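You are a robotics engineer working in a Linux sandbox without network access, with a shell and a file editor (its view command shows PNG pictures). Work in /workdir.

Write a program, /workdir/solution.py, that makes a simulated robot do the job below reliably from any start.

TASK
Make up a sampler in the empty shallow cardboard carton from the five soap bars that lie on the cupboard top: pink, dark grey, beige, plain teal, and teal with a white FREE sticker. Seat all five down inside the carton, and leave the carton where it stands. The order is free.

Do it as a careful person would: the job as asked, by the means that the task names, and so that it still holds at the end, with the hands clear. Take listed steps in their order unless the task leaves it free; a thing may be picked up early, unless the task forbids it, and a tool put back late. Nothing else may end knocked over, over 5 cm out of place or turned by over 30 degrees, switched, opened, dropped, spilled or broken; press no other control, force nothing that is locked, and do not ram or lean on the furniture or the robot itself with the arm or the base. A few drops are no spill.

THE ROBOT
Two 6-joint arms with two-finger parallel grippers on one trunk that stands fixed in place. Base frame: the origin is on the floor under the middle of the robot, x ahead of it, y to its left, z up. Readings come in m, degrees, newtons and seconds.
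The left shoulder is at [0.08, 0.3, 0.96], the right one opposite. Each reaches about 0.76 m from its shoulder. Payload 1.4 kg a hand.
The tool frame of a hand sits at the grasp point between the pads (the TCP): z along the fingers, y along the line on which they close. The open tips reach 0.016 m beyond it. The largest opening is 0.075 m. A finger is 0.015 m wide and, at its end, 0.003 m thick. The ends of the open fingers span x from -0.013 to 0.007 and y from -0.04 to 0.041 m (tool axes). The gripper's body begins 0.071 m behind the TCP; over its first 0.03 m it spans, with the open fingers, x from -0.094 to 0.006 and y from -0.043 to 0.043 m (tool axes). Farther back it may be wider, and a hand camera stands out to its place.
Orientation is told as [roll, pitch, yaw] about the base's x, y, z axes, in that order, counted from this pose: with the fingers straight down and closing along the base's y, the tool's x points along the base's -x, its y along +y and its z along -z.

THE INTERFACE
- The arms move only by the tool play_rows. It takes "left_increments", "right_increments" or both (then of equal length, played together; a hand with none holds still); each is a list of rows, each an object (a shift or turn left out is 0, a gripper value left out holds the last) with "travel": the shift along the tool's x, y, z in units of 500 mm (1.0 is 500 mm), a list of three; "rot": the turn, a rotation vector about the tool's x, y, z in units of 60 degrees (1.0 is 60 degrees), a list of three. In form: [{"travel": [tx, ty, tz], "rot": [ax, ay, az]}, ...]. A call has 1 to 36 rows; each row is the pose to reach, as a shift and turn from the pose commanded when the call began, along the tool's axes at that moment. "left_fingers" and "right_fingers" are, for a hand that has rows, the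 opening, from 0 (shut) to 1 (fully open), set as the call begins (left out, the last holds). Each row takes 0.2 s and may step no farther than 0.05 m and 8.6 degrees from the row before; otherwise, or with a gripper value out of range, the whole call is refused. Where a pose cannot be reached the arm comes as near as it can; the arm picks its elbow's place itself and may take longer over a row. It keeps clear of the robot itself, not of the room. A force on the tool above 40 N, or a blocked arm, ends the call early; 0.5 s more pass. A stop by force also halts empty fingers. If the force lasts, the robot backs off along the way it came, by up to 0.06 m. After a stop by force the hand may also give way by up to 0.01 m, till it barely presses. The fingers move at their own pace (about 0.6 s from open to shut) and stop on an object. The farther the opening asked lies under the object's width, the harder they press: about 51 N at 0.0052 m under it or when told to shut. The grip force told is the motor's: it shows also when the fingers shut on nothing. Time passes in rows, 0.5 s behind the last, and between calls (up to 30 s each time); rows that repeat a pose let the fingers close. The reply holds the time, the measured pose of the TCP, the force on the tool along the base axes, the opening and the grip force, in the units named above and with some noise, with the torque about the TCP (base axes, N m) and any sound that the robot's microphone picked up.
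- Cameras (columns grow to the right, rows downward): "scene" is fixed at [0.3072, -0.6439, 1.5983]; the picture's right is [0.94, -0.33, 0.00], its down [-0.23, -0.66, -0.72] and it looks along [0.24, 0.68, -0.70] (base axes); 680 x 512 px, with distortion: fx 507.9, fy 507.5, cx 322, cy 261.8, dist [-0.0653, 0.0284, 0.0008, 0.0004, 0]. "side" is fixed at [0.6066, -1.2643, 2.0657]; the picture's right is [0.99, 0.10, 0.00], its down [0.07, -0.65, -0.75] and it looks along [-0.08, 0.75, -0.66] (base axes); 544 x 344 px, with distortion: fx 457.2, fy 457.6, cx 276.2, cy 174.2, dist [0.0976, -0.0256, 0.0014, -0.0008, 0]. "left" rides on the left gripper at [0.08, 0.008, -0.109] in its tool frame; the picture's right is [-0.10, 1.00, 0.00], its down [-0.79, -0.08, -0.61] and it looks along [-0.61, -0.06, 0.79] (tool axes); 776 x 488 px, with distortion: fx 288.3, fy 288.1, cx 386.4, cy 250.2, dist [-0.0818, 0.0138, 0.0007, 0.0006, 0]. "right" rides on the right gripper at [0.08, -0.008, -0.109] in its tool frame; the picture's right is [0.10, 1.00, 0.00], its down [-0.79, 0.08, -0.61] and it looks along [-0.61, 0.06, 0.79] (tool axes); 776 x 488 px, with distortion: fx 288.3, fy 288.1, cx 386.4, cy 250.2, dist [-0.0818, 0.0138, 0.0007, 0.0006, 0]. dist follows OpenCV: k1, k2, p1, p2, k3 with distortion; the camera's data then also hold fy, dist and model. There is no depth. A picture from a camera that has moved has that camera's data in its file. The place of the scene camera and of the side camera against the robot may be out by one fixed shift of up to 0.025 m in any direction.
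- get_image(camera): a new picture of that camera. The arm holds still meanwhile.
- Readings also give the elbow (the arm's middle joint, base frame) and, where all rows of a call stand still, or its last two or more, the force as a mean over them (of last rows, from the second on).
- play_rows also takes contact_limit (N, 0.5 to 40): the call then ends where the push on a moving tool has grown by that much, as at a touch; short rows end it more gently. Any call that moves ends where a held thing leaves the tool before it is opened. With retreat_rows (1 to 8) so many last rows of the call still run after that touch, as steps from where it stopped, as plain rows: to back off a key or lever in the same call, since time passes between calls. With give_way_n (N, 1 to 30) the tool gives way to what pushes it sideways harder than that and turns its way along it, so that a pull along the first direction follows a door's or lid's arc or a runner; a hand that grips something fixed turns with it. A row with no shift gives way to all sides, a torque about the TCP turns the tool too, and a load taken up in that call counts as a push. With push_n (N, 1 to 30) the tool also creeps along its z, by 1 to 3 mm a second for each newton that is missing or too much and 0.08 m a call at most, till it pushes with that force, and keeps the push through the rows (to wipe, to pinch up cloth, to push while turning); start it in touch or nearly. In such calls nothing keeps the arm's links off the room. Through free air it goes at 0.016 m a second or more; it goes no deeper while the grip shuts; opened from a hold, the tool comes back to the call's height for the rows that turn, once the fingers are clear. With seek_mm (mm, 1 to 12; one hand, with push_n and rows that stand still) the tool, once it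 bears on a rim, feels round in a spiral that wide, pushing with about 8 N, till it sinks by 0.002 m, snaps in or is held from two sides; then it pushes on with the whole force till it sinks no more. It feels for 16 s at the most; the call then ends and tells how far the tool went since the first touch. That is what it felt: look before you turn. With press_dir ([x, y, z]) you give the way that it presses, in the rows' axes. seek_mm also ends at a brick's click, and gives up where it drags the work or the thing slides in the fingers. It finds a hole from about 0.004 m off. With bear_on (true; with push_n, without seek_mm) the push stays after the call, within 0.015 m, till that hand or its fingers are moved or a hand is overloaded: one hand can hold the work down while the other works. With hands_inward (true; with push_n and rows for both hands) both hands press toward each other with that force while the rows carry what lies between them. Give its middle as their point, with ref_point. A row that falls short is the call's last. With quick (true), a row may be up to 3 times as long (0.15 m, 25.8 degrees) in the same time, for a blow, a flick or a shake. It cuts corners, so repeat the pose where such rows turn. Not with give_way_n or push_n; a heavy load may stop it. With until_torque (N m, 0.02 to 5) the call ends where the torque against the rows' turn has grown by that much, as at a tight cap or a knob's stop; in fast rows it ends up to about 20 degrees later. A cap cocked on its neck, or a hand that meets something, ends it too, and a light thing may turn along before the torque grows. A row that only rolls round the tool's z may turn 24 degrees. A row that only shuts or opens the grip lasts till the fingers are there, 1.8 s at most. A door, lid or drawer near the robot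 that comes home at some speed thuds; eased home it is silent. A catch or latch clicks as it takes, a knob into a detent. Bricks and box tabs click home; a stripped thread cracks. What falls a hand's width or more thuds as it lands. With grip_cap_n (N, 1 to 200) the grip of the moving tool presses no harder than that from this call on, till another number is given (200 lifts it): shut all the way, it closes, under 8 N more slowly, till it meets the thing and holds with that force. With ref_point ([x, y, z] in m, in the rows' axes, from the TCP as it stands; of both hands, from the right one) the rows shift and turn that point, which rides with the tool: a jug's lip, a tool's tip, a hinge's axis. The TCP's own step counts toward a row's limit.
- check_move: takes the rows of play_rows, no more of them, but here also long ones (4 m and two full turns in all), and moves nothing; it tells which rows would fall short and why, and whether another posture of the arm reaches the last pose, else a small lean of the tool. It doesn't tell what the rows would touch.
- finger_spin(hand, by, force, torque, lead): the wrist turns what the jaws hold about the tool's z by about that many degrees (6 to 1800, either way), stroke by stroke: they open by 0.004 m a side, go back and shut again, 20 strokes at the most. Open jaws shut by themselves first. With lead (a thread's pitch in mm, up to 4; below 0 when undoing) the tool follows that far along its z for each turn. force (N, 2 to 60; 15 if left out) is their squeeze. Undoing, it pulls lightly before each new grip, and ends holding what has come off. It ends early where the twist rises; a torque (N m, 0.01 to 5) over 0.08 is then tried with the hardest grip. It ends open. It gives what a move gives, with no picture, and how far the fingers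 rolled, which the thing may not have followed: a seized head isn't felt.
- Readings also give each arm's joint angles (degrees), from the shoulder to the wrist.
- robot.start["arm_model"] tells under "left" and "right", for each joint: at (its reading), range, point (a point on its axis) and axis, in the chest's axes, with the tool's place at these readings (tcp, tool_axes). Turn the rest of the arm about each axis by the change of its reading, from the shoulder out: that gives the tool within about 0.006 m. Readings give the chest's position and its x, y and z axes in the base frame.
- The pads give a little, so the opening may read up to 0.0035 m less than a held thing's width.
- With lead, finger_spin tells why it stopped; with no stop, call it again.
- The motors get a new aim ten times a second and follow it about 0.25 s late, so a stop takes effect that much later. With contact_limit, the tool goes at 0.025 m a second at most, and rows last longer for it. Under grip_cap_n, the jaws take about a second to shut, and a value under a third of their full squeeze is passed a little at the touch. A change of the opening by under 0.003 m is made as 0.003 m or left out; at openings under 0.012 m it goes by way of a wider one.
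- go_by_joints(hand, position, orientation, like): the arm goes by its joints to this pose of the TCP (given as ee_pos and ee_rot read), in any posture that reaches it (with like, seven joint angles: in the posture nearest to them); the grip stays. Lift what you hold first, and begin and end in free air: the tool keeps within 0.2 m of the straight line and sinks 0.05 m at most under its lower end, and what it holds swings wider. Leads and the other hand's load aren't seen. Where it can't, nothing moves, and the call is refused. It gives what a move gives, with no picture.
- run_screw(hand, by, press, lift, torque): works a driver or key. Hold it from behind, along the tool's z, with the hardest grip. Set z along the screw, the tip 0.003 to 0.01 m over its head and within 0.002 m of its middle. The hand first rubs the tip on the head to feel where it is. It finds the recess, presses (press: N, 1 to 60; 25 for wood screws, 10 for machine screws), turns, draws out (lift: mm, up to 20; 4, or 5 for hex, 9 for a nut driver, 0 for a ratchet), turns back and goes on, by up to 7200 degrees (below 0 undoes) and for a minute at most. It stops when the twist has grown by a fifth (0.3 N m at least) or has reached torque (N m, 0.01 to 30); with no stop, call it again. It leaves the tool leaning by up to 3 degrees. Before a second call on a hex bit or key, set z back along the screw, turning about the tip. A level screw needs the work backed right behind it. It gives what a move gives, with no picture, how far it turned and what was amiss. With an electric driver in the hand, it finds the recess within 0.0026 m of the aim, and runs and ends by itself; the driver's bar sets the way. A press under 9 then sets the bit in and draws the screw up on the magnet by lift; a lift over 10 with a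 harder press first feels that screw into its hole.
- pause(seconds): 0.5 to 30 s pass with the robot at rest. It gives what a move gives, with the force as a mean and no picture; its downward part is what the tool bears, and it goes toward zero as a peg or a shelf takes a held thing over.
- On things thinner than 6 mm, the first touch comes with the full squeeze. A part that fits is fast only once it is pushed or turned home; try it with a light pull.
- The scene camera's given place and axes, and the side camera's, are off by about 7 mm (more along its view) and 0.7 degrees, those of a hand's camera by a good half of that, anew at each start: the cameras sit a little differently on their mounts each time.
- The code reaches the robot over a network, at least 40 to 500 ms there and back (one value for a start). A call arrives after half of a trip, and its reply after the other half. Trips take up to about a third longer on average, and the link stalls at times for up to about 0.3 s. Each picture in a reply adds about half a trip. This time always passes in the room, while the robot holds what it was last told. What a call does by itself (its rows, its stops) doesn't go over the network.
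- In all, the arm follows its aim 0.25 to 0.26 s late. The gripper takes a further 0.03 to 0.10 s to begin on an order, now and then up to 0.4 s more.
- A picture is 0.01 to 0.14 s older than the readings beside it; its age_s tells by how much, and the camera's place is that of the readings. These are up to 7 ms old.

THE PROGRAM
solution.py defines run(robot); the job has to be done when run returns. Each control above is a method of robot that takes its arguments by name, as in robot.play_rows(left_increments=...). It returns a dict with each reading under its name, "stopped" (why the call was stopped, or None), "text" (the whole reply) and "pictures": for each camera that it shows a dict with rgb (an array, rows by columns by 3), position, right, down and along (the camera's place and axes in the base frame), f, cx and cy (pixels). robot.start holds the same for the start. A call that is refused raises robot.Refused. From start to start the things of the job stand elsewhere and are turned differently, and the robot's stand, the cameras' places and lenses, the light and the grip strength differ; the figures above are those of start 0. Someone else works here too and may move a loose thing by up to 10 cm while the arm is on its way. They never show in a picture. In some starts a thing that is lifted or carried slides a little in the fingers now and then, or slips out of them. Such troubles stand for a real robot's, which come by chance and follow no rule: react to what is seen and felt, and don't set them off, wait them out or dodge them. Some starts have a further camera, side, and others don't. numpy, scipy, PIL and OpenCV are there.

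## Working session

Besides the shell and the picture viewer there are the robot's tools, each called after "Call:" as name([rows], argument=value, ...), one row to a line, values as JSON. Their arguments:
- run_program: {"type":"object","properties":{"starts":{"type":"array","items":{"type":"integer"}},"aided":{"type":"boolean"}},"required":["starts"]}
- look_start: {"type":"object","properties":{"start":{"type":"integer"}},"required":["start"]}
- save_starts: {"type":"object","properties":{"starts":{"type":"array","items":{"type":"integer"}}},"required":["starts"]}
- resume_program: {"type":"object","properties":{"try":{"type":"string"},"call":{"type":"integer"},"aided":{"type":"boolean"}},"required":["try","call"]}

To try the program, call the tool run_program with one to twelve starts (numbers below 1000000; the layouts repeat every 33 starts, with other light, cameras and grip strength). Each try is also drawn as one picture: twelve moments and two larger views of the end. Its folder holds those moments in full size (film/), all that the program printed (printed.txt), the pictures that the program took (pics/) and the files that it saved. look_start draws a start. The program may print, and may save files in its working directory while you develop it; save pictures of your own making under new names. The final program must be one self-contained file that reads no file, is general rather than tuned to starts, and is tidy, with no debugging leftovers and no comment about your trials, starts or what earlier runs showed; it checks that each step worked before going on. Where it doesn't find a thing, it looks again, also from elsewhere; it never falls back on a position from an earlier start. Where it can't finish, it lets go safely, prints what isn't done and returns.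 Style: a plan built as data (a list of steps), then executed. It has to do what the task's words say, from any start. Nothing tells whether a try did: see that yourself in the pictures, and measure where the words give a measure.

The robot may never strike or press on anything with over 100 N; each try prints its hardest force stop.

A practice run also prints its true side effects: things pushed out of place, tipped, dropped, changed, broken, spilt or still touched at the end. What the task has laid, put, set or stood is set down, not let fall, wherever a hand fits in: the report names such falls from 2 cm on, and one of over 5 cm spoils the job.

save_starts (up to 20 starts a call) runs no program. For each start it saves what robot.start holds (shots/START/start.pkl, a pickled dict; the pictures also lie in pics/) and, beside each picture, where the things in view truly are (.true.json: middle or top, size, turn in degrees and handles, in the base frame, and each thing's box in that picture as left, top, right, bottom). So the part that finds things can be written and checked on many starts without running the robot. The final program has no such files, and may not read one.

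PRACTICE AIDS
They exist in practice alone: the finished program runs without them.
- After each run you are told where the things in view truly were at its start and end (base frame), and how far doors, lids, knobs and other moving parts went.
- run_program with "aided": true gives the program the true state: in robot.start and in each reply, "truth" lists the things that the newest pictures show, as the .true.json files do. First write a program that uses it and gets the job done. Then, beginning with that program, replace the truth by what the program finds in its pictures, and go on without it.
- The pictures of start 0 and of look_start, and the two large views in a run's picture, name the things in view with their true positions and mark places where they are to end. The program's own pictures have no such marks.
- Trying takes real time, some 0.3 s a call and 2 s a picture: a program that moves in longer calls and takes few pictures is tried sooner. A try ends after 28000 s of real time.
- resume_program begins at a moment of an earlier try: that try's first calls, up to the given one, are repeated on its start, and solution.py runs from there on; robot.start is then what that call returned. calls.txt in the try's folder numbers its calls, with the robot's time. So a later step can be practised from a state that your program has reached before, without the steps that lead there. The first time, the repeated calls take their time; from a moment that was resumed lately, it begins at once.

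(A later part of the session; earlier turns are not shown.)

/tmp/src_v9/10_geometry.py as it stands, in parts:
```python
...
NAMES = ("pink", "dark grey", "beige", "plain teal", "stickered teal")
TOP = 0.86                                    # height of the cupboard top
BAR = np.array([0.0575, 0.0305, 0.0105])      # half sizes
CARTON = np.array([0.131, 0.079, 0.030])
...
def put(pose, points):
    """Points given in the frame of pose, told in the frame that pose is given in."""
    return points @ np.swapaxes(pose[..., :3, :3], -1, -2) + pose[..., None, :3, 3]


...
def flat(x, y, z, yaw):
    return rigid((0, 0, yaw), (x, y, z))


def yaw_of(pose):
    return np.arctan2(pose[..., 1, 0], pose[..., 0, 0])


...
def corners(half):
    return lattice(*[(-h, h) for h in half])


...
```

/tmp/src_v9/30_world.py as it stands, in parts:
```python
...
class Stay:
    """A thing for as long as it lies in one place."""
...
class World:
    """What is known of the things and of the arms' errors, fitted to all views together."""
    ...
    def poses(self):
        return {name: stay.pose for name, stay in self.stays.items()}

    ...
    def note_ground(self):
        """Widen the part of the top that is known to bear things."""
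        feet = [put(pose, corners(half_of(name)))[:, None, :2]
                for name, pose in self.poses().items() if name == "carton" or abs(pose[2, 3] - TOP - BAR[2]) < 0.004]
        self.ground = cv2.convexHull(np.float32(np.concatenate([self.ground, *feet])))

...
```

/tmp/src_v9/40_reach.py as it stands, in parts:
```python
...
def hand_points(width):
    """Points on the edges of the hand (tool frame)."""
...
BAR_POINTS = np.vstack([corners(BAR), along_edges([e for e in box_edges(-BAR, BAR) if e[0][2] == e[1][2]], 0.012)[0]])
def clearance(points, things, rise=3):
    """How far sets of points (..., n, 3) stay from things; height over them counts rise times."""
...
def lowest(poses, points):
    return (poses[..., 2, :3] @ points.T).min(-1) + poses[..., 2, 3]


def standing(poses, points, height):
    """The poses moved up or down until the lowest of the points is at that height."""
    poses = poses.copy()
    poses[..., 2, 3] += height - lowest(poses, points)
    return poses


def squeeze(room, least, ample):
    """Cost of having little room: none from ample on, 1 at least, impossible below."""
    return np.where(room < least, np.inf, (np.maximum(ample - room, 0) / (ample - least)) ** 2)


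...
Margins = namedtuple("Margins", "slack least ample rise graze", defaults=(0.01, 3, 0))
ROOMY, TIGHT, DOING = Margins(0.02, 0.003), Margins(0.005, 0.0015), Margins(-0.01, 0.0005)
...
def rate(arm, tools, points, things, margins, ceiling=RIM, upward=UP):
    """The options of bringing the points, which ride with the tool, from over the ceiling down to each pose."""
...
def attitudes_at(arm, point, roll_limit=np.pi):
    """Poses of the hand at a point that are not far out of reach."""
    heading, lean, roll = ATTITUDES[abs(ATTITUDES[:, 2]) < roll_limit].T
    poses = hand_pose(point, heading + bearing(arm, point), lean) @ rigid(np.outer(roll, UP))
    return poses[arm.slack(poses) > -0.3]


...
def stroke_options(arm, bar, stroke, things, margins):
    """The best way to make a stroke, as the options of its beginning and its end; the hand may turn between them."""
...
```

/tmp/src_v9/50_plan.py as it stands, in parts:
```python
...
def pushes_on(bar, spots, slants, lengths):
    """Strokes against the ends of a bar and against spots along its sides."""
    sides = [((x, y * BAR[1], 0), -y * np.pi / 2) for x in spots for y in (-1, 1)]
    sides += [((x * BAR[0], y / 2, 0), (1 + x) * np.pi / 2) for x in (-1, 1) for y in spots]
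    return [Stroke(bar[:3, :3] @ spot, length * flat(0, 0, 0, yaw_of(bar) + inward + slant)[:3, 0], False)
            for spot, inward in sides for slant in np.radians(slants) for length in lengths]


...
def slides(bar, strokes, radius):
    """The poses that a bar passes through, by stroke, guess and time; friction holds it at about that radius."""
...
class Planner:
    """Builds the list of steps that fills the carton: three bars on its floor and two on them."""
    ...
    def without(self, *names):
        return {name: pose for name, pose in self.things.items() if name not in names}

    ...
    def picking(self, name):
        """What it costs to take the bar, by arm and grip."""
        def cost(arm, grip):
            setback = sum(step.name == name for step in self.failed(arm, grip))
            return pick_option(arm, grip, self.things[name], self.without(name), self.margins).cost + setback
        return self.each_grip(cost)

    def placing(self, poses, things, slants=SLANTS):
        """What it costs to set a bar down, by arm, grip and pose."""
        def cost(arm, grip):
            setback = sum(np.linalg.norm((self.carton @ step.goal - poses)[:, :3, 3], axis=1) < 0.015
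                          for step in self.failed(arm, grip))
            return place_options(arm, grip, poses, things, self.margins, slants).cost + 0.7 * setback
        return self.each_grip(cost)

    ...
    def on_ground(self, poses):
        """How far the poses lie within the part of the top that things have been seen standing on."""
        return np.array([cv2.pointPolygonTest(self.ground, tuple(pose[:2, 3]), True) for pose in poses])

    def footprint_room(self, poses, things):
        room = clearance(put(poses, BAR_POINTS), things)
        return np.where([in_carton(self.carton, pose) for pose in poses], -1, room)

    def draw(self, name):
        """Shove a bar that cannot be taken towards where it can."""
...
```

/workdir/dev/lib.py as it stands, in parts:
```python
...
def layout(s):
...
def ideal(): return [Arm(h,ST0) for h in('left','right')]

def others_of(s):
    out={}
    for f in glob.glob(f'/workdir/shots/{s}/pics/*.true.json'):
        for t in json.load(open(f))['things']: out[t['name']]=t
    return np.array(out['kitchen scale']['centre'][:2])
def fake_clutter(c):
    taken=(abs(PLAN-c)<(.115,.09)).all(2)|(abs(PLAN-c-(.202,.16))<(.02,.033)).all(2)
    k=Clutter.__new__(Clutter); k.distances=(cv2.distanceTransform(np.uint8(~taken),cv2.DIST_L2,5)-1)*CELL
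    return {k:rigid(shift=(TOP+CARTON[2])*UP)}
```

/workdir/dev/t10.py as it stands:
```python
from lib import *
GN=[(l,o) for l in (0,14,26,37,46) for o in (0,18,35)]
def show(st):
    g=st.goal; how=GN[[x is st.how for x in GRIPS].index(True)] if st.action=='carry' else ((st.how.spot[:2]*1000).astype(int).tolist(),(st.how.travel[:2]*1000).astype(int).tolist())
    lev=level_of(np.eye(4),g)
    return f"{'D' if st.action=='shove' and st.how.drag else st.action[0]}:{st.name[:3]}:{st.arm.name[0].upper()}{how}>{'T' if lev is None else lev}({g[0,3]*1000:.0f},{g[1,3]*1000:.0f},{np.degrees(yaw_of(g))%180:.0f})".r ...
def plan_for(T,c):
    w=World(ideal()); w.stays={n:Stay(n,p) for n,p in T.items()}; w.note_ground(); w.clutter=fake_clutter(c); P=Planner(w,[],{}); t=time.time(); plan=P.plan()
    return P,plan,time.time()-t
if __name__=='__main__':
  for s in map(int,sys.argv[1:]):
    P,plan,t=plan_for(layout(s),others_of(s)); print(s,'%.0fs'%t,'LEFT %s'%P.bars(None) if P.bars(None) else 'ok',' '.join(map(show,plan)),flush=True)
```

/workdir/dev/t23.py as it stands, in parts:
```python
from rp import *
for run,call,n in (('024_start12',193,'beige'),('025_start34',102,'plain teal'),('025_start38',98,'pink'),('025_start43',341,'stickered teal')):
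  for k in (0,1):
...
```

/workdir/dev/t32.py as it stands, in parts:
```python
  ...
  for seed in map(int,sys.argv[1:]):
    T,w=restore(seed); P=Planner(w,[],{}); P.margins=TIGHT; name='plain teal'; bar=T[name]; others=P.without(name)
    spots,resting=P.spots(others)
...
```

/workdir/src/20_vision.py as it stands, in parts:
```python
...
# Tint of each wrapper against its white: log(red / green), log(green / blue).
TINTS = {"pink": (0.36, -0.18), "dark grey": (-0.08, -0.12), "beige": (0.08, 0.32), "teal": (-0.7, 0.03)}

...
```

```bash
cd /workdir/dev && cat > t40.py <<'E'
from t10 import *
for s in range(33):
    T=layout(s); c=others_of(s); C=T['carton']; b=T['plain teal']
    w=World(ideal()); w.stays={n:Stay(n,p) for n,p in T.items()}; w.note_ground(); w.clutter=fake_clutter(c); P=Planner(w,[],{})
    P.things={k:v for k,v in P.things.items() if k not in NAMES or k=='plain teal'}
    print(s,'edge',c,'carton',(C[:2,3]*1000).round(),round(np.degrees(yaw_of(C))%180),'teal',(b[:2,3]*1000).round(),round(np.degrees(yaw_of(b))%180),'gap',round(1000*clearance(put(b,BAR_POINTS),{'carton':C})),'pick %.1f'%P.picking('plain teal').min(), 'others', [(T[n][:2,3]*1000).round().tolist() for n in ('pink','beige','dark grey','stickered teal')])
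E
python3 t40.py
```

```text
0 edge [ 0.6  -0.51] carton [670.  19.] 8 teal [726. 278.] 92 gap 50 pick inf others [[476.0, 223.0], [586.0, 347.0], [494.0, -327.0], [606.0, -298.0]]
1 edge [ 0.6  -0.46] carton [556.  73.] 22 teal [681. 368.] 154 gap 50 pick 0.0 others [[512.0, 260.0], [518.0, 374.0], [549.0, -297.0], [527.0, -132.0]]
2 edge [ 0.5  -0.56] carton [450. -40.] 90 teal [672. 140.] 59 gap 50 pick inf others [[438.0, 267.0], [443.0, 165.0], [485.0, -386.0], [389.0, -237.0]]
3 edge [ 0.55 -0.56] carton [623. -24.] 10 teal [660. 196.] 102 gap 50 pick inf others [[529.0, 178.0], [545.0, 290.0], [447.0, -351.0], [439.0, -224.0]]
4 edge [ 0.6  -0.56] carton [624. -63.] 165 teal [710. 127.] 94 gap 50 pick inf others [[482.0, 171.0], [608.0, 279.0], [653.0, -360.0], [490.0, -322.0]]
5 edge [ 0.6  -0.46] carton [615.  79.] 87 teal [688. 297.] 87 gap 33 pick inf others [[515.0, 411.0], [522.0, 295.0], [518.0, -272.0], [530.0, -150.0]]
6 edge [ 0.55 -0.51] carton [575.   9.] 7 teal [692. 307.] 44 gap 50 pick 0.5 others [[450.0, 247.0], [451.0, 367.0], [591.0, -351.0], [463.0, -206.0]]
7 edge [ 0.5  -0.46] carton [507.  40.] 169 teal [623. 347.] 159 gap 50 pick 0.0 others [[419.0, 411.0], [441.0, 267.0], [453.0, -273.0], [403.0, -134.0]]
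8 edge [ 0.55 -0.56] carton [500. -40.] 90 teal [657.  70.] 124 gap 21 pick inf others [[446.0, 280.0], [497.0, 145.0], [459.0, -397.0], [508.0, -250.0]]
9 edge [ 0.55 -0.56] carton [573. -50.] 38 teal [689. 240.] 113 gap 50 pick inf others [[466.0, 281.0], [470.0, 170.0], [520.0, -386.0], [499.0, -267.0]]
10 edge [ 0.55 -0.46] carton [504.  89.] 151 teal [692. 328.] 9 gap 50 pick 0.0 others [[470.0, 270.0], [474.0, 366.0], [428.0, -273.0], [460.0, -106.0]]
11 edge [ 0.55 -0.51] carton [536.  31.] 179 teal [740. 231.] 25 gap 50 pick inf others [[454.0, 370.0], [457.0, 222.0], [530.0, -332.0], [441.0, -192.0]]
12 edge [ 0.55 -0.51] carton [564.  12.] 169 teal [630. 202.] 130 gap 50 pick 0.0 others [[439.0, 201.0], [456.0, 338.0], [546.0, -308.0], [457.0, -184.0]]
13 edge [ 0.55 -0.51] carton [577.   5.] 160 teal [724. 204.] 99 gap 50 pick inf others [[451.0, 346.0], [479.0, 225.0], [612.0, -348.0], [451.0, -200.0]]
14 edge [ 0.55 -0.51] carton [500.  10.] 90 teal [665. 165.] 84 gap 50 pick inf others [[536.0, 222.0], [557.0, 343.0], [521.0, -318.0], [468.0, -211.0]]
15 edge [ 0.55 -0.51] carton [563.  51.] 177 teal [671. 220.] 41 gap 34 pick inf others [[490.0, 311.0], [527.0, 211.0], [464.0, -358.0], [455.0, -181.0]]
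16 edge [ 0.6  -0.46] carton [629.  46.] 133 teal [685. 270.] 137 gap 50 pick 0.2 others [[523.0, 391.0], [535.0, 272.0], [654.0, -289.0], [505.0, -267.0]]
17 edge [ 0.6  -0.56] carton [690. -73.] 160 teal [698. 254.] 136 gap 50 pick 0.4 others [[491.0, 311.0], [529.0, 180.0], [534.0, -373.0], [534.0, -261.0]]
18 edge [ 0.55 -0.56] carton [514. -18.] 87 teal [673. 111.] 132 gap 21 pick 1.2 others [[447.0, 263.0], [470.0, 170.0], [516.0, -392.0], [463.0, -242.0]]
19 edge [ 0.5  -0.56] carton [418. -98.] 89 teal [683. 185.] 51 gap 50 pick inf others [[404.0, 203.0], [535.0, 181.0], [562.0, -381.0], [399.0, -286.0]]
20 edge [ 0.55 -0.56] carton [541. -32.] 43 teal [652. 203.] 105 gap 50 pick inf others [[447.0, 303.0], [455.0, 172.0], [486.0, -336.0], [480.0, -250.0]]
21 edge [ 0.6  -0.51] carton [651.  21.] 17 teal [737. 355.] 9 gap 50 pick 0.4 others [[510.0, 344.0], [542.0, 230.0], [495.0, -325.0], [544.0, -186.0]]
22 edge [ 0.6  -0.56] carton [639. -19.] 86 teal [790. 230.] 20 gap 50 pick inf others [[485.0, 91.0], [550.0, 292.0], [546.0, -342.0], [530.0, -250.0]]
23 edge [ 0.5  -0.51] carton [522. -26.] 80 teal [666. 209.] 104 gap 50 pick inf others [[386.0, 200.0], [549.0, 300.0], [544.0, -333.0], [427.0, -252.0]]
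24 edge [ 0.6  -0.56] carton [550. -40.] 90 teal [731. 118.] 47 gap 40 pick inf others [[483.0, 167.0], [617.0, 286.0], [605.0, -419.0], [538.0, -238.0]]
25 edge [ 0.55 -0.56] carton [543. -73.] 21 teal [693. 176.] 43 gap 50 pick inf others [[550.0, 296.0], [574.0, 123.0], [448.0, -383.0], [480.0, -250.0]]
26 edge [ 0.55 -0.51] carton [562.  15.] 169 teal [666. 331.] 157 gap 50 pick 0.0 others [[465.0, 328.0], [606.0, 198.0], [598.0, -349.0], [442.0, -296.0]]
27 edge [ 0.6  -0.56] carton [537. -76.] 2 teal [672. 233.] 93 gap 50 pick inf others [[503.0, 277.0], [582.0, 168.0], [623.0, -390.0], [508.0, -248.0]]
28 edge [ 0.55 -0.51] carton [549. -46.] 178 teal [708. 263.] 153 gap 50 pick 0.2 others [[460.0, 354.0], [477.0, 227.0], [544.0, -340.0], [490.0, -211.0]]
29 edge [ 0.6  -0.51] carton [550.  10.] 90 teal [713. 128.] 16 gap 20 pick inf others [[494.0, 349.0], [502.0, 213.0], [558.0, -346.0], [493.0, -182.0]]
30 edge [ 0.6  -0.46] carton [630.  63.] 135 teal [703. 289.] 115 gap 50 pick inf others [[491.0, 268.0], [524.0, 402.0], [591.0, -294.0], [518.0, -146.0]]
31 edge [ 0.6  -0.56] carton [565. -44.] 90 teal [723.  79.] 113 gap 31 pick inf others [[521.0, 263.0], [529.0, 159.0], [587.0, -366.0], [530.0, -250.0]]
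32 edge [ 0.55 -0.51] carton [508. -10.] 74 teal [629. 260.] 117 gap 50 pick 0.0 others [[482.0, 215.0], [493.0, 323.0], [453.0, -304.0], [480.0, -200.0]]
```

```bash
cd /workdir/dev && cat > t41.py <<'E'
from t10 import *
def setup(s,over=None):
    T=layout(s); c=others_of(s)
    w=World(ideal()); w.stays={n:Stay(n,p) for n,p in T.items()}; w.note_ground(); w.clutter=fake_clutter(c)
    w.stays={n:w.stays[n] for n in ('carton','plain teal')}
    if over is not None: w.stays['plain teal']=Stay('plain teal',flat(over[0],over[1],TOP+BAR[2],np.radians(over[2])))
    return w
if __name__=='__main__':
  for s,over in ((29,None),(31,None),(31,(.71,.072,129))):
    w=setup(s,over); P=Planner(w,[],{}); P.margins=TIGHT; name='plain teal'; bar=P.things[name]; others=P.without(name)
    print('==',s,over,[show(x) for x in P.draw(name) or []], 'ground',w.ground[:,0].round(2).tolist())
    spots,resting=P.spots(others)
    def remoteness(poses):
        turns = abs((yaw_of(poses)[:, None] - yaw_of(spots) + np.pi / 2) % np.pi - np.pi / 2)
        ways = np.linalg.norm(poses[:, None, :2, 3] - spots[:, :2, 3], axis=2) + 0.04 * turns
        return (3 + resting.min((0, 1)) / 2 + 30 * ways).min(1)
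    print(bar[:2,3],np.degrees(yaw_of(bar)),'rem',remoteness(bar[None]))
    strokes=pushes_on(bar,(-.05,-.04,-.02,0,.02,.04,.05),(-45,-30,0,30,45),(.02,.03,.06,.09)); out=[]
    for st in strokes:
        e=slides(bar,[st],.064)[0,1,-1]; rem=remoteness(e[None])[0]
        if rem>remoteness(bar[None])+1.5: continue
        for arm in P.arms[:1]:
            c=stroke_options(arm,bar,st,others,TIGHT)[0].cost
            if np.isfinite(c):
                room=P.footprint_room(e[None],others)[0]; pl=P.placing(e[None],others,[(0,0)]).min()
                out.append((pl,rem,c,arm.name,(st.spot@bar[:3,:3]*1000)[:2].round(),(st.travel[:2]*1000).round(),(e[:2,3]*1000).round(),round(np.degrees(yaw_of(e))%180),'room',round(room*1000),'ground',round(P.on_ground(e[None])[0]*1000)))
    print(len(out),'feasible'); 
    for o in sorted(out,key=lambda o:(o[0],o[1]))[:25]: print('   %.1f %.1f %.1f'%o[:3],*o[3:])
E
time python3 t41.py
```

```text
== 29 None ['s:pla:L([-30,-40],[14,58])>T(-169,185,94)'] ground [[0.7799999713897705, 0.10999999940395355], [0.7599999904632568, 0.17000000178813934], [0.5299999713897705, 0.4000000059604645], [0.4300000071525574, 0.3499999940395355], [0.4300000071525574, -0.1599999964237213], [0.4399999976158142, -0.2199999988079071], [0.5099999904632568, -0.38999998569488525], [0.5699999928474426, -0.4099999964237213]]
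[0.71 0.13] 15.999999999999995 rem [5.37]
137 feasible
   inf 4.8 7.4 left [-40. -31.] [15. 58.] [735. 179.] 4 room 48 ground 13
   inf 4.9 7.4 left [-40. -31.] [22. 87.] [746. 203.] 177 room 50 ground -12
   inf 5.1 6.2 left [-40. -31.] [ 7. 29.] [724. 154.] 11 room 33 ground 39
   inf 5.1 6.4 left [-40. -31.] [ 5. 19.] [720. 145.] 12 room 29 ground 46
   inf 5.2 6.1 left [-40. -31.] [29. 52.] [745. 178.] 12 room 50 ground 7
   inf 5.3 5.1 left [58. 10.] [-26.  15.] [693. 133.] 28 room -1 ground 76
   inf 5.3 5.2 left [58. 10.] [-17.  10.] [699. 131.] 24 room 5 ground 70
   inf 5.3 6.2 left [-40. -31.] [10. 17.] [724. 145.] 15 room 31 ground 43
   inf 5.3 4.3 left [58. 20.] [-26.  15.] [696. 133.] 29 room 1 ground 73
   inf 5.3 4.2 left [58. 20.] [-17.  10.] [701. 131.] 24 room 7 ground 68
   inf 5.3 6.1 left [-40. -31.] [15. 26.] [729. 153.] 14 room 37 ground 35
   inf 5.3 2.9 left [58. 25.] [-26.  15.] [697. 133.] 29 room 3 ground 72
   inf 5.3 2.9 left [58. 25.] [-17.  10.] [702. 131.] 25 room 8 ground 67
   inf 5.3 5.3 left [58. 10.] [-19.   5.] [697. 127.] 22 room 3 ground 73
   inf 5.4 4.3 left [58. 20.] [-19.   5.] [698. 127.] 23 room 4 ground 72
   inf 5.4 5.5 left [58. 10.] [-29.   7.] [689. 127.] 25 room 0 ground 81
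   inf 5.4 2.9 left [58. 25.] [-19.   5.] [699. 127.] 23 room 5 ground 71
   inf 5.4 2.8 left [58. 25.] [-52.  29.] [683. 140.] 42 room 1 ground 78
   inf 5.4 5.5 left [58. 10.] [-19.  -6.] [695. 121.] 18 room 1 ground 77
   inf 5.4 4.3 left [58. 20.] [-52.  29.] [681. 139.] 42 room 1 ground 80
   inf 5.4 4.6 left [58. 20.] [-29.   7.] [691. 127.] 27 room 0 ground 79
   inf 5.4 2.9 left [58. 25.] [-29.   7.] [693. 126.] 27 room -1 ground 77
   inf 5.4 5.6 left [58. 10.] [-14. -14.] [698. 117.] 13 room 6 ground 74
   inf 5.4 2.7 left [58. 25.] [-79.  44.] [671. 150.] 55 room -1 ground 80
   inf 5.4 5.4 left [58. 10.] [-10. -17.] [701. 116.] 11 room 10 ground 71
== 31 None ['s:pla:L([8,57],[-29,3])>T(126,-142,36)'] ground [[0.7699999809265137, 0.03999999910593033], [0.7300000190734863, 0.14000000059604645], [0.5600000023841858, 0.3100000023841858], [0.46000000834465027, 0.27000001072883606], [0.4699999988079071, -0.2800000011920929], [0.5400000214576721, -0.4099999964237213], [0.6499999761581421, -0.3799999952316284]]
[0.72 0.08] 113.0 rem [5.14]
179 feasible
   0.1 3.6 1.7 left [ 50. -30.] [-83.  34.] [674. 118.] 148 room 12 ground 57
   0.6 3.8 1.8 left [ 40. -30.] [-83.  34.] [670. 115.] 148 room 8 ground 62
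   1.4 3.6 1.7 left [ 50. -30.] [-56.  22.] [692. 103.] 137 room 11 ground 50
   inf 3.6 1.8 left [ 40. -30.] [-56.  22.] [689. 101.] 138 room 8 ground 54
   inf 3.9 2.4 left [ 20. -30.] [-56.  22.] [681.  96.] 136 room 5 ground 63
   inf 4.0 1.7 left [ 50. -30.] [-60.   7.] [690.  88.] 139 room 3 ground 57
   inf 4.1 1.8 left [ 40. -30.] [-60.   7.] [686.  86.] 139 room 1 ground 62
   inf 4.1 1.7 left [ 50. -30.] [-89.  11.] [671.  97.] 151 room 1 ground 71
   inf 4.1 2.4 left [ 20. -30.] [-83.  34.] [660. 107.] 147 room -1 ground 75
   inf 4.3 1.8 left [ 40. -30.] [-89.  11.] [666.  93.] 151 room -1 ground 77
   inf 4.4 2.4 left [ 20. -30.] [-60.   7.] [676.  81.] 135 room 0 ground 73
   inf 4.4 1.8 left [ 40. -30.] [-28.  11.] [706.  89.] 126 room 15 ground 42
   inf 4.4 1.7 left [ 50. -30.] [-28.  11.] [708.  90.] 126 room 17 ground 40
   inf 4.4 2.4 left [ 20. -30.] [-28.  11.] [702.  87.] 124 room 14 ground 47
   inf 4.5 1.7 left [ 50. -30.] [-30.   4.] [707.  82.] 126 room 16 ground 44
   inf 4.5 1.8 left [ 40. -30.] [-30.   4.] [705.  81.] 126 room 13 ground 47
   inf 4.6 2.4 left [ 20. -30.] [-30.   4.] [699.  79.] 124 room 9 ground 52
   inf 4.6 1.8 left [ 40. -30.] [-19.   7.] [712.  85.] 122 room 22 ground 38
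   inf 4.6 2.5 left [ 20. -30.] [-19.   7.] [709.  84.] 121 room 19 ground 42
   inf 4.6 1.7 left [ 50. -30.] [-19.   7.] [713.  86.] 122 room 23 ground 37
   inf 4.7 2.4 left [ 20. -30.] [-89.  11.] [654.  84.] 146 room 0 ground 92
   inf 4.7 1.7 left [ 50. -30.] [-20.   2.] [712.  81.] 122 room 21 ground 40
   inf 4.7 1.8 left [ 40. -30.] [-20.   2.] [711.  80.] 122 room 21 ground 41
   inf 4.7 2.5 left [ 20. -30.] [-20.   2.] [707.  79.] 120 room 17 ground 45
   inf 4.9 1.9 left [ 50. -30.] [-55. -23.] [693.  57.] 138 room 0 ground 67
== 31 (0.71, 0.072, 129) [] ground [[0.7699999809265137, 0.03999999910593033], [0.7300000190734863, 0.14000000059604645], [0.5600000023841858, 0.3100000023841858], [0.46000000834465027, 0.27000001072883606], [0.4699999988079071, -0.2800000011920929], [0.5400000214576721, -0.4099999964237213], [0.6499999761581421, -0.3799999952316284]]
[0.71 0.07] 129.0 rem [4.79]
129 feasible
   1.8 5.2 1.9 left [ 20. -30.] [-59.  -9.] [664.  61.] 151 room 2 ground 91
   inf 4.3 1.2 left [ 50. -30.] [-30.   3.] [693.  78.] 142 room -1 ground 59
   inf 4.3 1.2 left [ 40. -30.] [-30.   3.] [691.  77.] 142 room -1 ground 61
   inf 4.4 1.2 left [ 50. -30.] [-60.   6.] [673.  87.] 153 room -1 ground 73
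   inf 4.4 1.2 left [ 50. -30.] [-20.   2.] [699.  76.] 138 room 1 ground 54
   inf 4.4 1.6 left [ 20. -30.] [-30.   3.] [687.  74.] 140 room 0 ground 65
   inf 4.4 1.2 left [ 40. -30.] [-20.   2.] [698.  75.] 138 room 0 ground 56
   inf 4.5 1.7 left [ 20. -30.] [-20.   2.] [695.  73.] 137 room -1 ground 59
   inf 4.5 1.2 left [ 40. -30.] [-60.   6.] [671.  83.] 154 room 0 ground 77
   inf 4.5 2.3 left [ -0. -30.] [-30.   3.] [683.  72.] 137 room -1 ground 70
   inf 4.5 1.2 left [ 50. -30.] [-30.  -5.] [694.  71.] 142 room -1 ground 61
   inf 4.5 1.2 left [ 50. -30.] [-20.  -3.] [699.  71.] 138 room 0 ground 56
   inf 4.6 2.3 left [ -0. -30.] [-20.   2.] [692.  72.] 134 room -1 ground 62
   inf 4.6 1.2 left [ 40. -30.] [-30.  -5.] [692.  69.] 142 room -1 ground 63
   inf 4.6 1.2 left [ 40. -30.] [-20.  -3.] [698.  70.] 138 room -1 ground 57
   inf 4.6 1.6 left [ 20. -30.] [-30.  -5.] [687.  66.] 140 room 0 ground 69
   inf 4.7 1.7 left [ 20. -30.] [-20.  -3.] [695.  68.] 136 room -1 ground 61
   inf 4.7 2.4 left [ -0. -30.] [-20.  -3.] [692.  67.] 133 room -1 ground 64
   inf 4.8 1.5 left [ 20. -30.] [-60.   6.] [665.  77.] 152 room 2 ground 85
   inf 4.8 2.5 left [ -0. -30.] [-30.  -5.] [682.  65.] 135 room -1 ground 73
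   inf 4.8 1.2 left [ 50. -30.] [-59.  -9.] [676.  72.] 155 room -1 ground 77
   inf 4.8 1.2 left [ 50. -30.] [-90.   9.] [652.  96.] 164 room -1 ground 88
   inf 4.9 2.5 left [ -0. -30.] [-60.   6.] [657.  72.] 145 room -1 ground 94
   inf 4.9 1.2 left [ 50. -30.] [-16. -13.] [702.  61.] 137 room 0 ground 57
   inf 4.9 1.3 left [ 40. -30.] [-16. -13.] [701.  60.] 136 room -1 ground 58
real	1m57.351s
user	3m33.831s
sys	0m9.926s
```

```bash
cd /workdir/dev && cat > t42.py <<'E'
from t41 import *
def touchmap(arm,things,xs,ys,margins,height=0.009):
    points=hand_points(0.0); tips=points[points[:,2]>-.05]; body=points[points[:,2]<=-.05]
    out=np.zeros((len(xs),len(ys)))
    for i,x in enumerate(xs):
        for j,y in enumerate(ys):
            c=np.array([x,y,TOP+.01]); t=attitudes_at(arm,c)
            if not len(t): out[i,j]=np.inf; continue
            t=standing(t,tips,TOP+height); pl=put(t,tips); low=pl[np.arange(len(t)),pl[...,2].argmin(1)]
            t[:,:2,3]+=c[:2]-low[:,:2]
            cl=squeeze(lowest(t,body)-TOP,.006,.015); t,cl=t[np.isfinite(cl)],cl[np.isfinite(cl)]
            out[i,j]=(rate(arm,t,points,things,Margins(margins.slack,2*margins.least+.002,.022,1)).cost+cl).min()
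    return out
if __name__=='__main__':
  for s in (29,31):
    w=setup(s); P=Planner(w,[],{}); xs=np.arange(.83,.63,-.015); ys=np.arange(.26,-.1,-.02); t=time.time()
    m=touchmap(w.arms[0],P.without('plain teal'),xs,ys,TIGHT); print(s,time.time()-t,put(P.carton,corners(CARTON))[::2,:2].round(3).tolist())
    print('    ',*['%4.0f'%(y*1000) for y in ys])
    for x,r in zip(xs,m): print('%4.0f'%(x*1000),*['%4.1f'%v if v<99 else '   .' for v in r])
E
time python3 t42.py
```

```text
Traceback (most recent call last):
  File "/workdir/dev/t42.py", line 17, in <module>
    m=touchmap(w.arms[0],P.without('plain teal'),xs,ys,TIGHT); print(s,time.time()-t,put(P.carton,corners(CARTON))[::2,:2].round(3).tolist())
  File "/workdir/dev/t42.py", line 12, in touchmap
    out[i,j]=(rate(arm,t,points,things,Margins(margins.slack,2*margins.least+.002,.022,1)).cost+cl).min()
             ~~~~~~~~~~~~~~~~~~~~~~~~~~~~~~~~~~~~~~~~~~~~~~~~~~~~~~~~~~~~~~~~~~~~~~~~~~~~~~~~~~~~~~~~~~^^
ValueError: zero-size array to reduction operation minimum which has no identity

real	0m0.682s
user	0m0.708s
sys	0m0.089s
```

```bash
cd /workdir/dev && sed -i 's/.cost+cl).min()/.cost+cl).min(initial=np.inf)/' t42.py && time python3 t42.py
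```

```text
29 6.673465013504028 [[0.471, 0.141], [0.629, 0.141], [0.471, -0.121], [0.629, -0.121]]
      260  240  220  200  180  160  140  120  100   80   60   40   20    0  -20  -40  -60  -80
 830    .    .    .    .    .    .    .    .    .    .    .    .    .    .    .    .    .    .
 815    .    .    .    .    .    .    .    .    .    .    .    .    .    .    .    .    .    .
 800  0.0  0.0  0.0    .    .    .    .    .    .    .    .    .    .    .    .    .    .    .
 785  0.0  0.0  0.0  0.0  0.0  0.2  1.6    .    .    .    .    .    .    .    .    .    .    .
 770  0.0  0.0  0.0  0.0  0.0  0.1  0.3  1.0    .    .    .    .    .    .    .    .    .    .
 755  0.0  0.0  0.0  0.0  0.0  0.0  0.4  1.3  1.6    .    .    .    .    .    .    .    .    .
 740  0.0  0.0  0.0  0.0  0.0  0.0  0.0  0.5  1.0  2.0  2.7    .    .    .    .    .    .    .
 725  0.0  0.0  0.0  0.0  0.0  0.0  0.0  0.4  0.7  2.0    .    .    .    .    .    .    .    .
 710  0.0  0.0  0.0  0.0  0.0  0.0  0.0  0.3  0.9  1.7    .    .    .    .    .    .    .    .
 695  0.0  0.0  0.0  0.0  0.0  0.0  0.0  0.6  1.2    .    .    .    .    .    .    .    .    .
 680  0.0  0.0  0.0  0.0  0.0  0.0  0.0  1.0    .    .    .    .    .    .    .    .    .    .
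 665  0.0  0.0  0.0  0.0  0.0  0.0  0.2  1.3    .    .    .    .    .    .    .    .    .    .
 650  0.0  0.0  0.0  0.0  0.0  0.0  0.5    .    .    .    .    .    .    .    .    .    .    .
 635  0.0  0.0  0.0  0.0  0.0  0.2    .    .    .    .    .    .    .    .    .    .    .    .
31 7.133769989013672 [[0.644, -0.175], [0.486, -0.175], [0.644, 0.087], [0.486, 0.087]]
      260  240  220  200  180  160  140  120  100   80   60   40   20    0  -20  -40  -60  -80
 830    .    .    .    .    .    .    .    .    .    .    .    .    .    .    .    .    .    .
 815    .    .    .    .    .    .    .    .    .    .    .    .    .    .    .    .    .    .
 800  0.0  0.0  0.0    .    .    .    .    .    .    .    .    .    .    .    .    .    .    .
 785  0.0  0.0  0.0  0.0  0.0  0.0  0.0    .    .    .    .    .    .    .    .    .    .    .
 770  0.0  0.0  0.0  0.0  0.0  0.0  0.1  0.4  1.5    .    .    .    .    .    .    .    .    .
 755  0.0  0.0  0.0  0.0  0.0  0.0  0.0  0.0  0.3  1.4  2.0    .    .    .    .    .    .    .
 740  0.0  0.0  0.0  0.0  0.0  0.0  0.0  0.0  0.0  0.4  1.4    .    .    .    .    .    .    .
 725  0.0  0.0  0.0  0.0  0.0  0.0  0.0  0.0  0.0  0.3  1.1    .    .    .    .    .    .    .
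 710  0.0  0.0  0.0  0.0  0.0  0.0  0.0  0.0  0.0  0.3  1.4    .    .    .    .    .    .    .
 695  0.0  0.0  0.0  0.0  0.0  0.0  0.0  0.0  0.0  0.5  2.1    .    .    .    .    .    .    .
 680  0.0  0.0  0.0  0.0  0.0  0.0  0.0  0.0  0.0  0.8    .    .    .    .    .    .    .    .
 665  0.0  0.0  0.0  0.0  0.0  0.0  0.0  0.0  0.1  1.3    .    .    .    .    .    .    .    .
 650  0.0  0.0  0.0  0.0  0.0  0.0  0.0  0.0  0.8    .    .    .    .    .    .    .    .    .
 635  0.0  0.0  0.0  0.0  0.0  0.0  0.0  0.0  0.8    .    .    .    .    .    .    .    .    .
real	0m14.301s
user	0m25.309s
sys	0m1.284s
```

```bash
cd /workdir && cat dev/logx.py | head -90; grep -lE 'STEP.*(drag|D:)' runs/*/log.txt | head -30
```

```text
import time,pickle
np.set_printoptions(precision=1,suppress=True,linewidth=220)
LOG=open('log.txt','w'); T0=time.time(); NCALL=[0]
def say(*a): print(*a,file=LOG,flush=True)
SNAP=open('snaps.pkl','wb'); NPIC=[0]
def snap(kind,**k): pickle.dump(dict(kind=kind,call=NCALL[0],pic=NPIC[0],**k),SNAP); SNAP.flush()
def sh(n): return 't' if n=='plain teal' else n[0]
def pp(p): return '(%.0f,%.0f,%.0f|%.0f%s)'%(*(p[:3,3]*1000),np.degrees(yaw_of(p)),'' if p[2,2]>.999 else ' tilt%.0f'%np.degrees(np.arccos(p[2,2])))
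GN=[(l,o) for l in (0,14,26,37,46) for o in (0,18,35)]
def show(st):
    g=st.goal; how=GN[[x is st.how for x in GRIPS].index(True)] if st.action=='carry' else ((st.how.spot[:2]*1000).astype(int).tolist(),(st.how.travel[:2]*1000).astype(int).tolist())
    lev=level_of(np.eye(4),g)
    return f"{'D' if st.action=='shove' and st.how.drag else st.action[0]}:{st.name[:3]}:{st.arm.name[0].upper()}{how}>{'T' if lev is None else lev}({g[0,3]*1000:.0f},{g[1,3]*1000:.0f},{np.degrees(yaw_of(g))%180:.0f})".replace(' ','')
def wrap(cls,name):
    def deco(f):
        orig=getattr(cls,name); setattr(cls,name,lambda s,*a,**k:f(orig,s,*a,**k))
    return deco
class Spy:
    def __init__(s,r): s.r=r; s.start=r.start; s.Refused=r.Refused
    def play_rows(s,**k):
        NCALL[0]+=1; r=s.r.play_rows(**k); snap('rows',args=k,reply={a:b for a,b in r.items() if a not in('pictures','truth','text')}); return r
    def get_image(s,**k):
        NCALL[0]+=1; NPIC[0]+=1; r=s.r.get_image(**k); snap('truth',truth=r.get('truth')); return r
@wrap(Planner,'plan')
def _(o,s):
    t=time.time(); snap('plan',things={n:p for n,p in s.things.items() if isinstance(n,str)},arms=[vars(a) for a in s.arms],ground=s.ground,slipped=dict(s.slipped)); p=o(s); say('PLAN #%d %.0fs'%(NCALL[0],time.time()-t),' '.join(map(show,p))); return p
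@wrap(World,'survey')
def _(o,s,V):
    t=time.time(); b=s.poses(); o(s,V); snap('survey',before=b,after=s.poses(),arms=[dict(vars(a)) for a in s.arms],poses=[v.pose for v in V],clutter=[np.float16(c.distances) for c in s.clutter]); say('SURVEY #%d %.0fs'%(NCALL[0],time.time()-t),' '.join(''.join(sh(x.stay.name) for x in v.sightings) or '-' for v in V),' '.join(sh(n)+pp(p) for n,p in s.poses().items()))
@wrap(World,'hunt')
def _(o,s,V,n):
    t=time.time(); f=o(s,V,n); say('HUNT',n,s.astray[n]*1000,'%.0fs'%(time.time()-t),f and (f.face,round(f.quality,2),pp(f.pose))); return f
@wrap(Sighting,'surprise')
def _(o,s,v):
    r=o(s,v); s.sur=r; return r
@wrap(Reader,'fit_held')
def _(o,s,face,g):
    r=o(s,face,g); d=None if r is None else unscrew(g@inv(r)); Reader.note=' held None' if r is None else ' held %s %s'%(np.degrees(d[:3]),d[3:]*1000); return r
@wrap(Job,'look')
def _(o,s,arm,search=False):
    before={n:(x.pose,x.sighted) for n,x in s.world.stays.items()}; a0=dict(vars(arm)); g0=s.grip
    Reader.note=''; r=o(s,arm,search); v=s.world.views[-1]
    snap('look',before=before,after=s.world.poses(),arm=a0,grip=g0,width=v.width,search=search,shown=r,pose=v.pose)
    say('  look #%d'%NCALL[0],' '.join(sh(x.stay.name)+('%.1f'%x.sur if hasattr(x,'sur') else '+') for x in v.sightings),'wob %.1f'%np.linalg.norm(unscrew(v.wobble)/WOBBLE)+Reader.note); return r
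@wrap(Job,'do')
def _(o,s,st):
    say('STEP #%d t=%.0f'%(NCALL[0],time.time()-T0),show(st))
    try: r=o(s,st)
    except Trouble as e: say('  TROUBLE #%d'%NCALL[0],type(e).__name__,str(e)[:110],'w %.4f'%s.drive.width(st.arm)); raise
    P=s.world.poses(); say('  done',r,pp(inv(P['carton'])@P[st.name]),'carton',pp(P['carton'])); return r
@wrap(Job,'release')
def _(o,s,arm,name,opt,slot):
    c=s.things['carton']; bar=s.drive.tool(arm)@inv(s.grip); say('  release aim',pp(inv(c)@slot),'believed',pp(inv(c)@bar)); snap('release',name=name,believed=inv(c)@bar,aim=inv(c)@slot); o(s,arm,name,opt,slot)
@wrap(Job,'down')
def _(o,s,arm,opt,shares):
    s.drive.errs=[]
    try: o(s,arm,opt,shares)
    finally: say('  down #%d cost %.1f lean %.0f slack %.2f'%(NCALL[0],opt.cost,np.degrees(np.arccos(-opt.tool[2,2])),arm.slack(opt.tool)),' '.join(s.drive.errs),'F',np.array(s.drive.reply[arm.name+'_force'])); s.drive.errs=[]
@wrap(Job,'up')
def _(o,s,arm,opt):
    pre=s.drive.errs; s.drive.errs=[]; w=s.drive.width(arm)
    try: o(s,arm,opt)
    finally: say('  up w %.4f'%w,' '.join(s.drive.errs),'| stroke '+' '.join(pre) if w<.01 else '')
Driver.errs=[]
@wrap(Driver,'line')
def _(o,s,arm,pose,*a):
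    o(s,arm,pose,*a); e=(s.tool(arm)[:3,3]-pose[:3,3])*1000; s.errs=s.errs+['%.0f,%.0f,%.0f'%tuple(np.round(e)+0)]
_run=run
def run(robot):
    try: _run(Spy(robot))
    except Exception:
        import traceback; say(traceback.format_exc()); raise
    say('END #%d t=%.0f'%(NCALL[0],time.time()-T0))
runs/025_start34/log.txt
runs/025_start38/log.txt
runs/025_start43/log.txt
runs/028_start24/log.txt
```

```bash
cd /workdir && ls dev; for v in 1 2 3 4 5 6 7 8; do echo v$v; grep -nE 'drag' /tmp/src_v$v/50_plan.py | cut -c1-170; done; for r in 010_start0 012_start1 013_start1 014_start1 015_start1 022_start12 023_start18 026_start43; do echo $r $(wc -l < runs/$r/solution.py) $(wc -l < runs/$r/printed.txt); done
```

```text
acc.py
ana0.py
ana1.py
ana2.py
ana3.py
base.py
build.py
cache
cal.pkl
cam.py
chk.py
devfit.py
dragx.py
dragy.py
dragz.py
dropx.py
e1.py
e2.py
e3.py
e4.py
e5.py
ed.py
fr.py
fr2.py
fr3.py
fr4.py
fr5.py
fr6.py
fr7.py
injx.py
injy.py
kin.py
labels.pkl
lib.py
logx.py
mc.py
mc2.py
mont.py
outl.py
outl0.pkl
outl1.pkl
outl2.py
probe1.py
probe2.py
probe3.py
pts.pkl
reg.py
rp.py
snaps.py
t10.py
t11.py
t12.py
t13.py
t14.py
t15.py
t16.py
t17.py
t18.py
t19.py
t2.py
t20.py
t21.py
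t22.py
t23.py
t24.py
t25.py
t26.py
t27.py
t28.py
t29.py
t3.py
t30.py
t31.py
t32.py
t33.py
t4.py
t40.py
t41.py
t42.py
t5.py
t6.py
t7.py
t8.py
t9.py
t_survey.py
t_view.py
truecam.pkl
truth.py
vis0.py
vp.py
x1.py
x2.py
x3.py
x4.py
x5.py
x6.py
xbase.py
v1
v2
v3
v4
v5
61:def drags_on(bar, spots, lengths):
70:    spot, travel, drag = (np.array(column)[:, None] for column in zip(*strokes))
73:    lever, step, turn, poses = spot, travel / 6 * np.where(drag[..., None], 0.75 + 0.25 * guesses, 1), 0, []
258:                   + drags_on(bar, (-0.035, 0, 0.035), (0.045, 0.08)))
272:        strokes = drags_on(bar, (-0.025, 0, 0.025), [0.05])
316:                             and step.how.drag == strokes[at].drag for step in self.failures)
v6
61:def drags_on(bar, spots, lengths):
70:    spot, travel, drag = (np.array(column)[:, None] for column in zip(*strokes))
73:    lever, step, turn, poses = spot, travel / 6 * np.where(drag[..., None], 0.75 + 0.25 * guesses, 1), 0, []
262:                   + drags_on(bar, (-0.035, 0, 0.035), (0.045, 0.08)))
276:        strokes, inside = drags_on(bar, (-0.025, 0, 0.025), [0.045]), in_carton(self.carton, bar)
320:                             and step.how.drag == strokes[at].drag for step in self.failures)
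v7
61:def drags_on(bar, spots, lengths):
275:        strokes, inside = drags_on(bar, (-0.025, 0, 0.025), [0.045]), in_carton(self.carton, bar)
319:                             and step.how.drag == strokes[at].drag for step in self.failures)
v8
61:def drags_on(bar, spots, lengths):
275:        strokes, inside = drags_on(bar, (-0.025, 0, 0.025), [0.045]), in_carton(self.carton, bar)
319:                             and step.how.drag == strokes[at].drag for step in self.failures)
010_start0 1570 5
012_start1 1576 16
013_start1 1576 14
014_start1 1576 16
015_start1 1579 0
022_start12 1817 0
023_start18 1964 1
026_start43 2019 0
```

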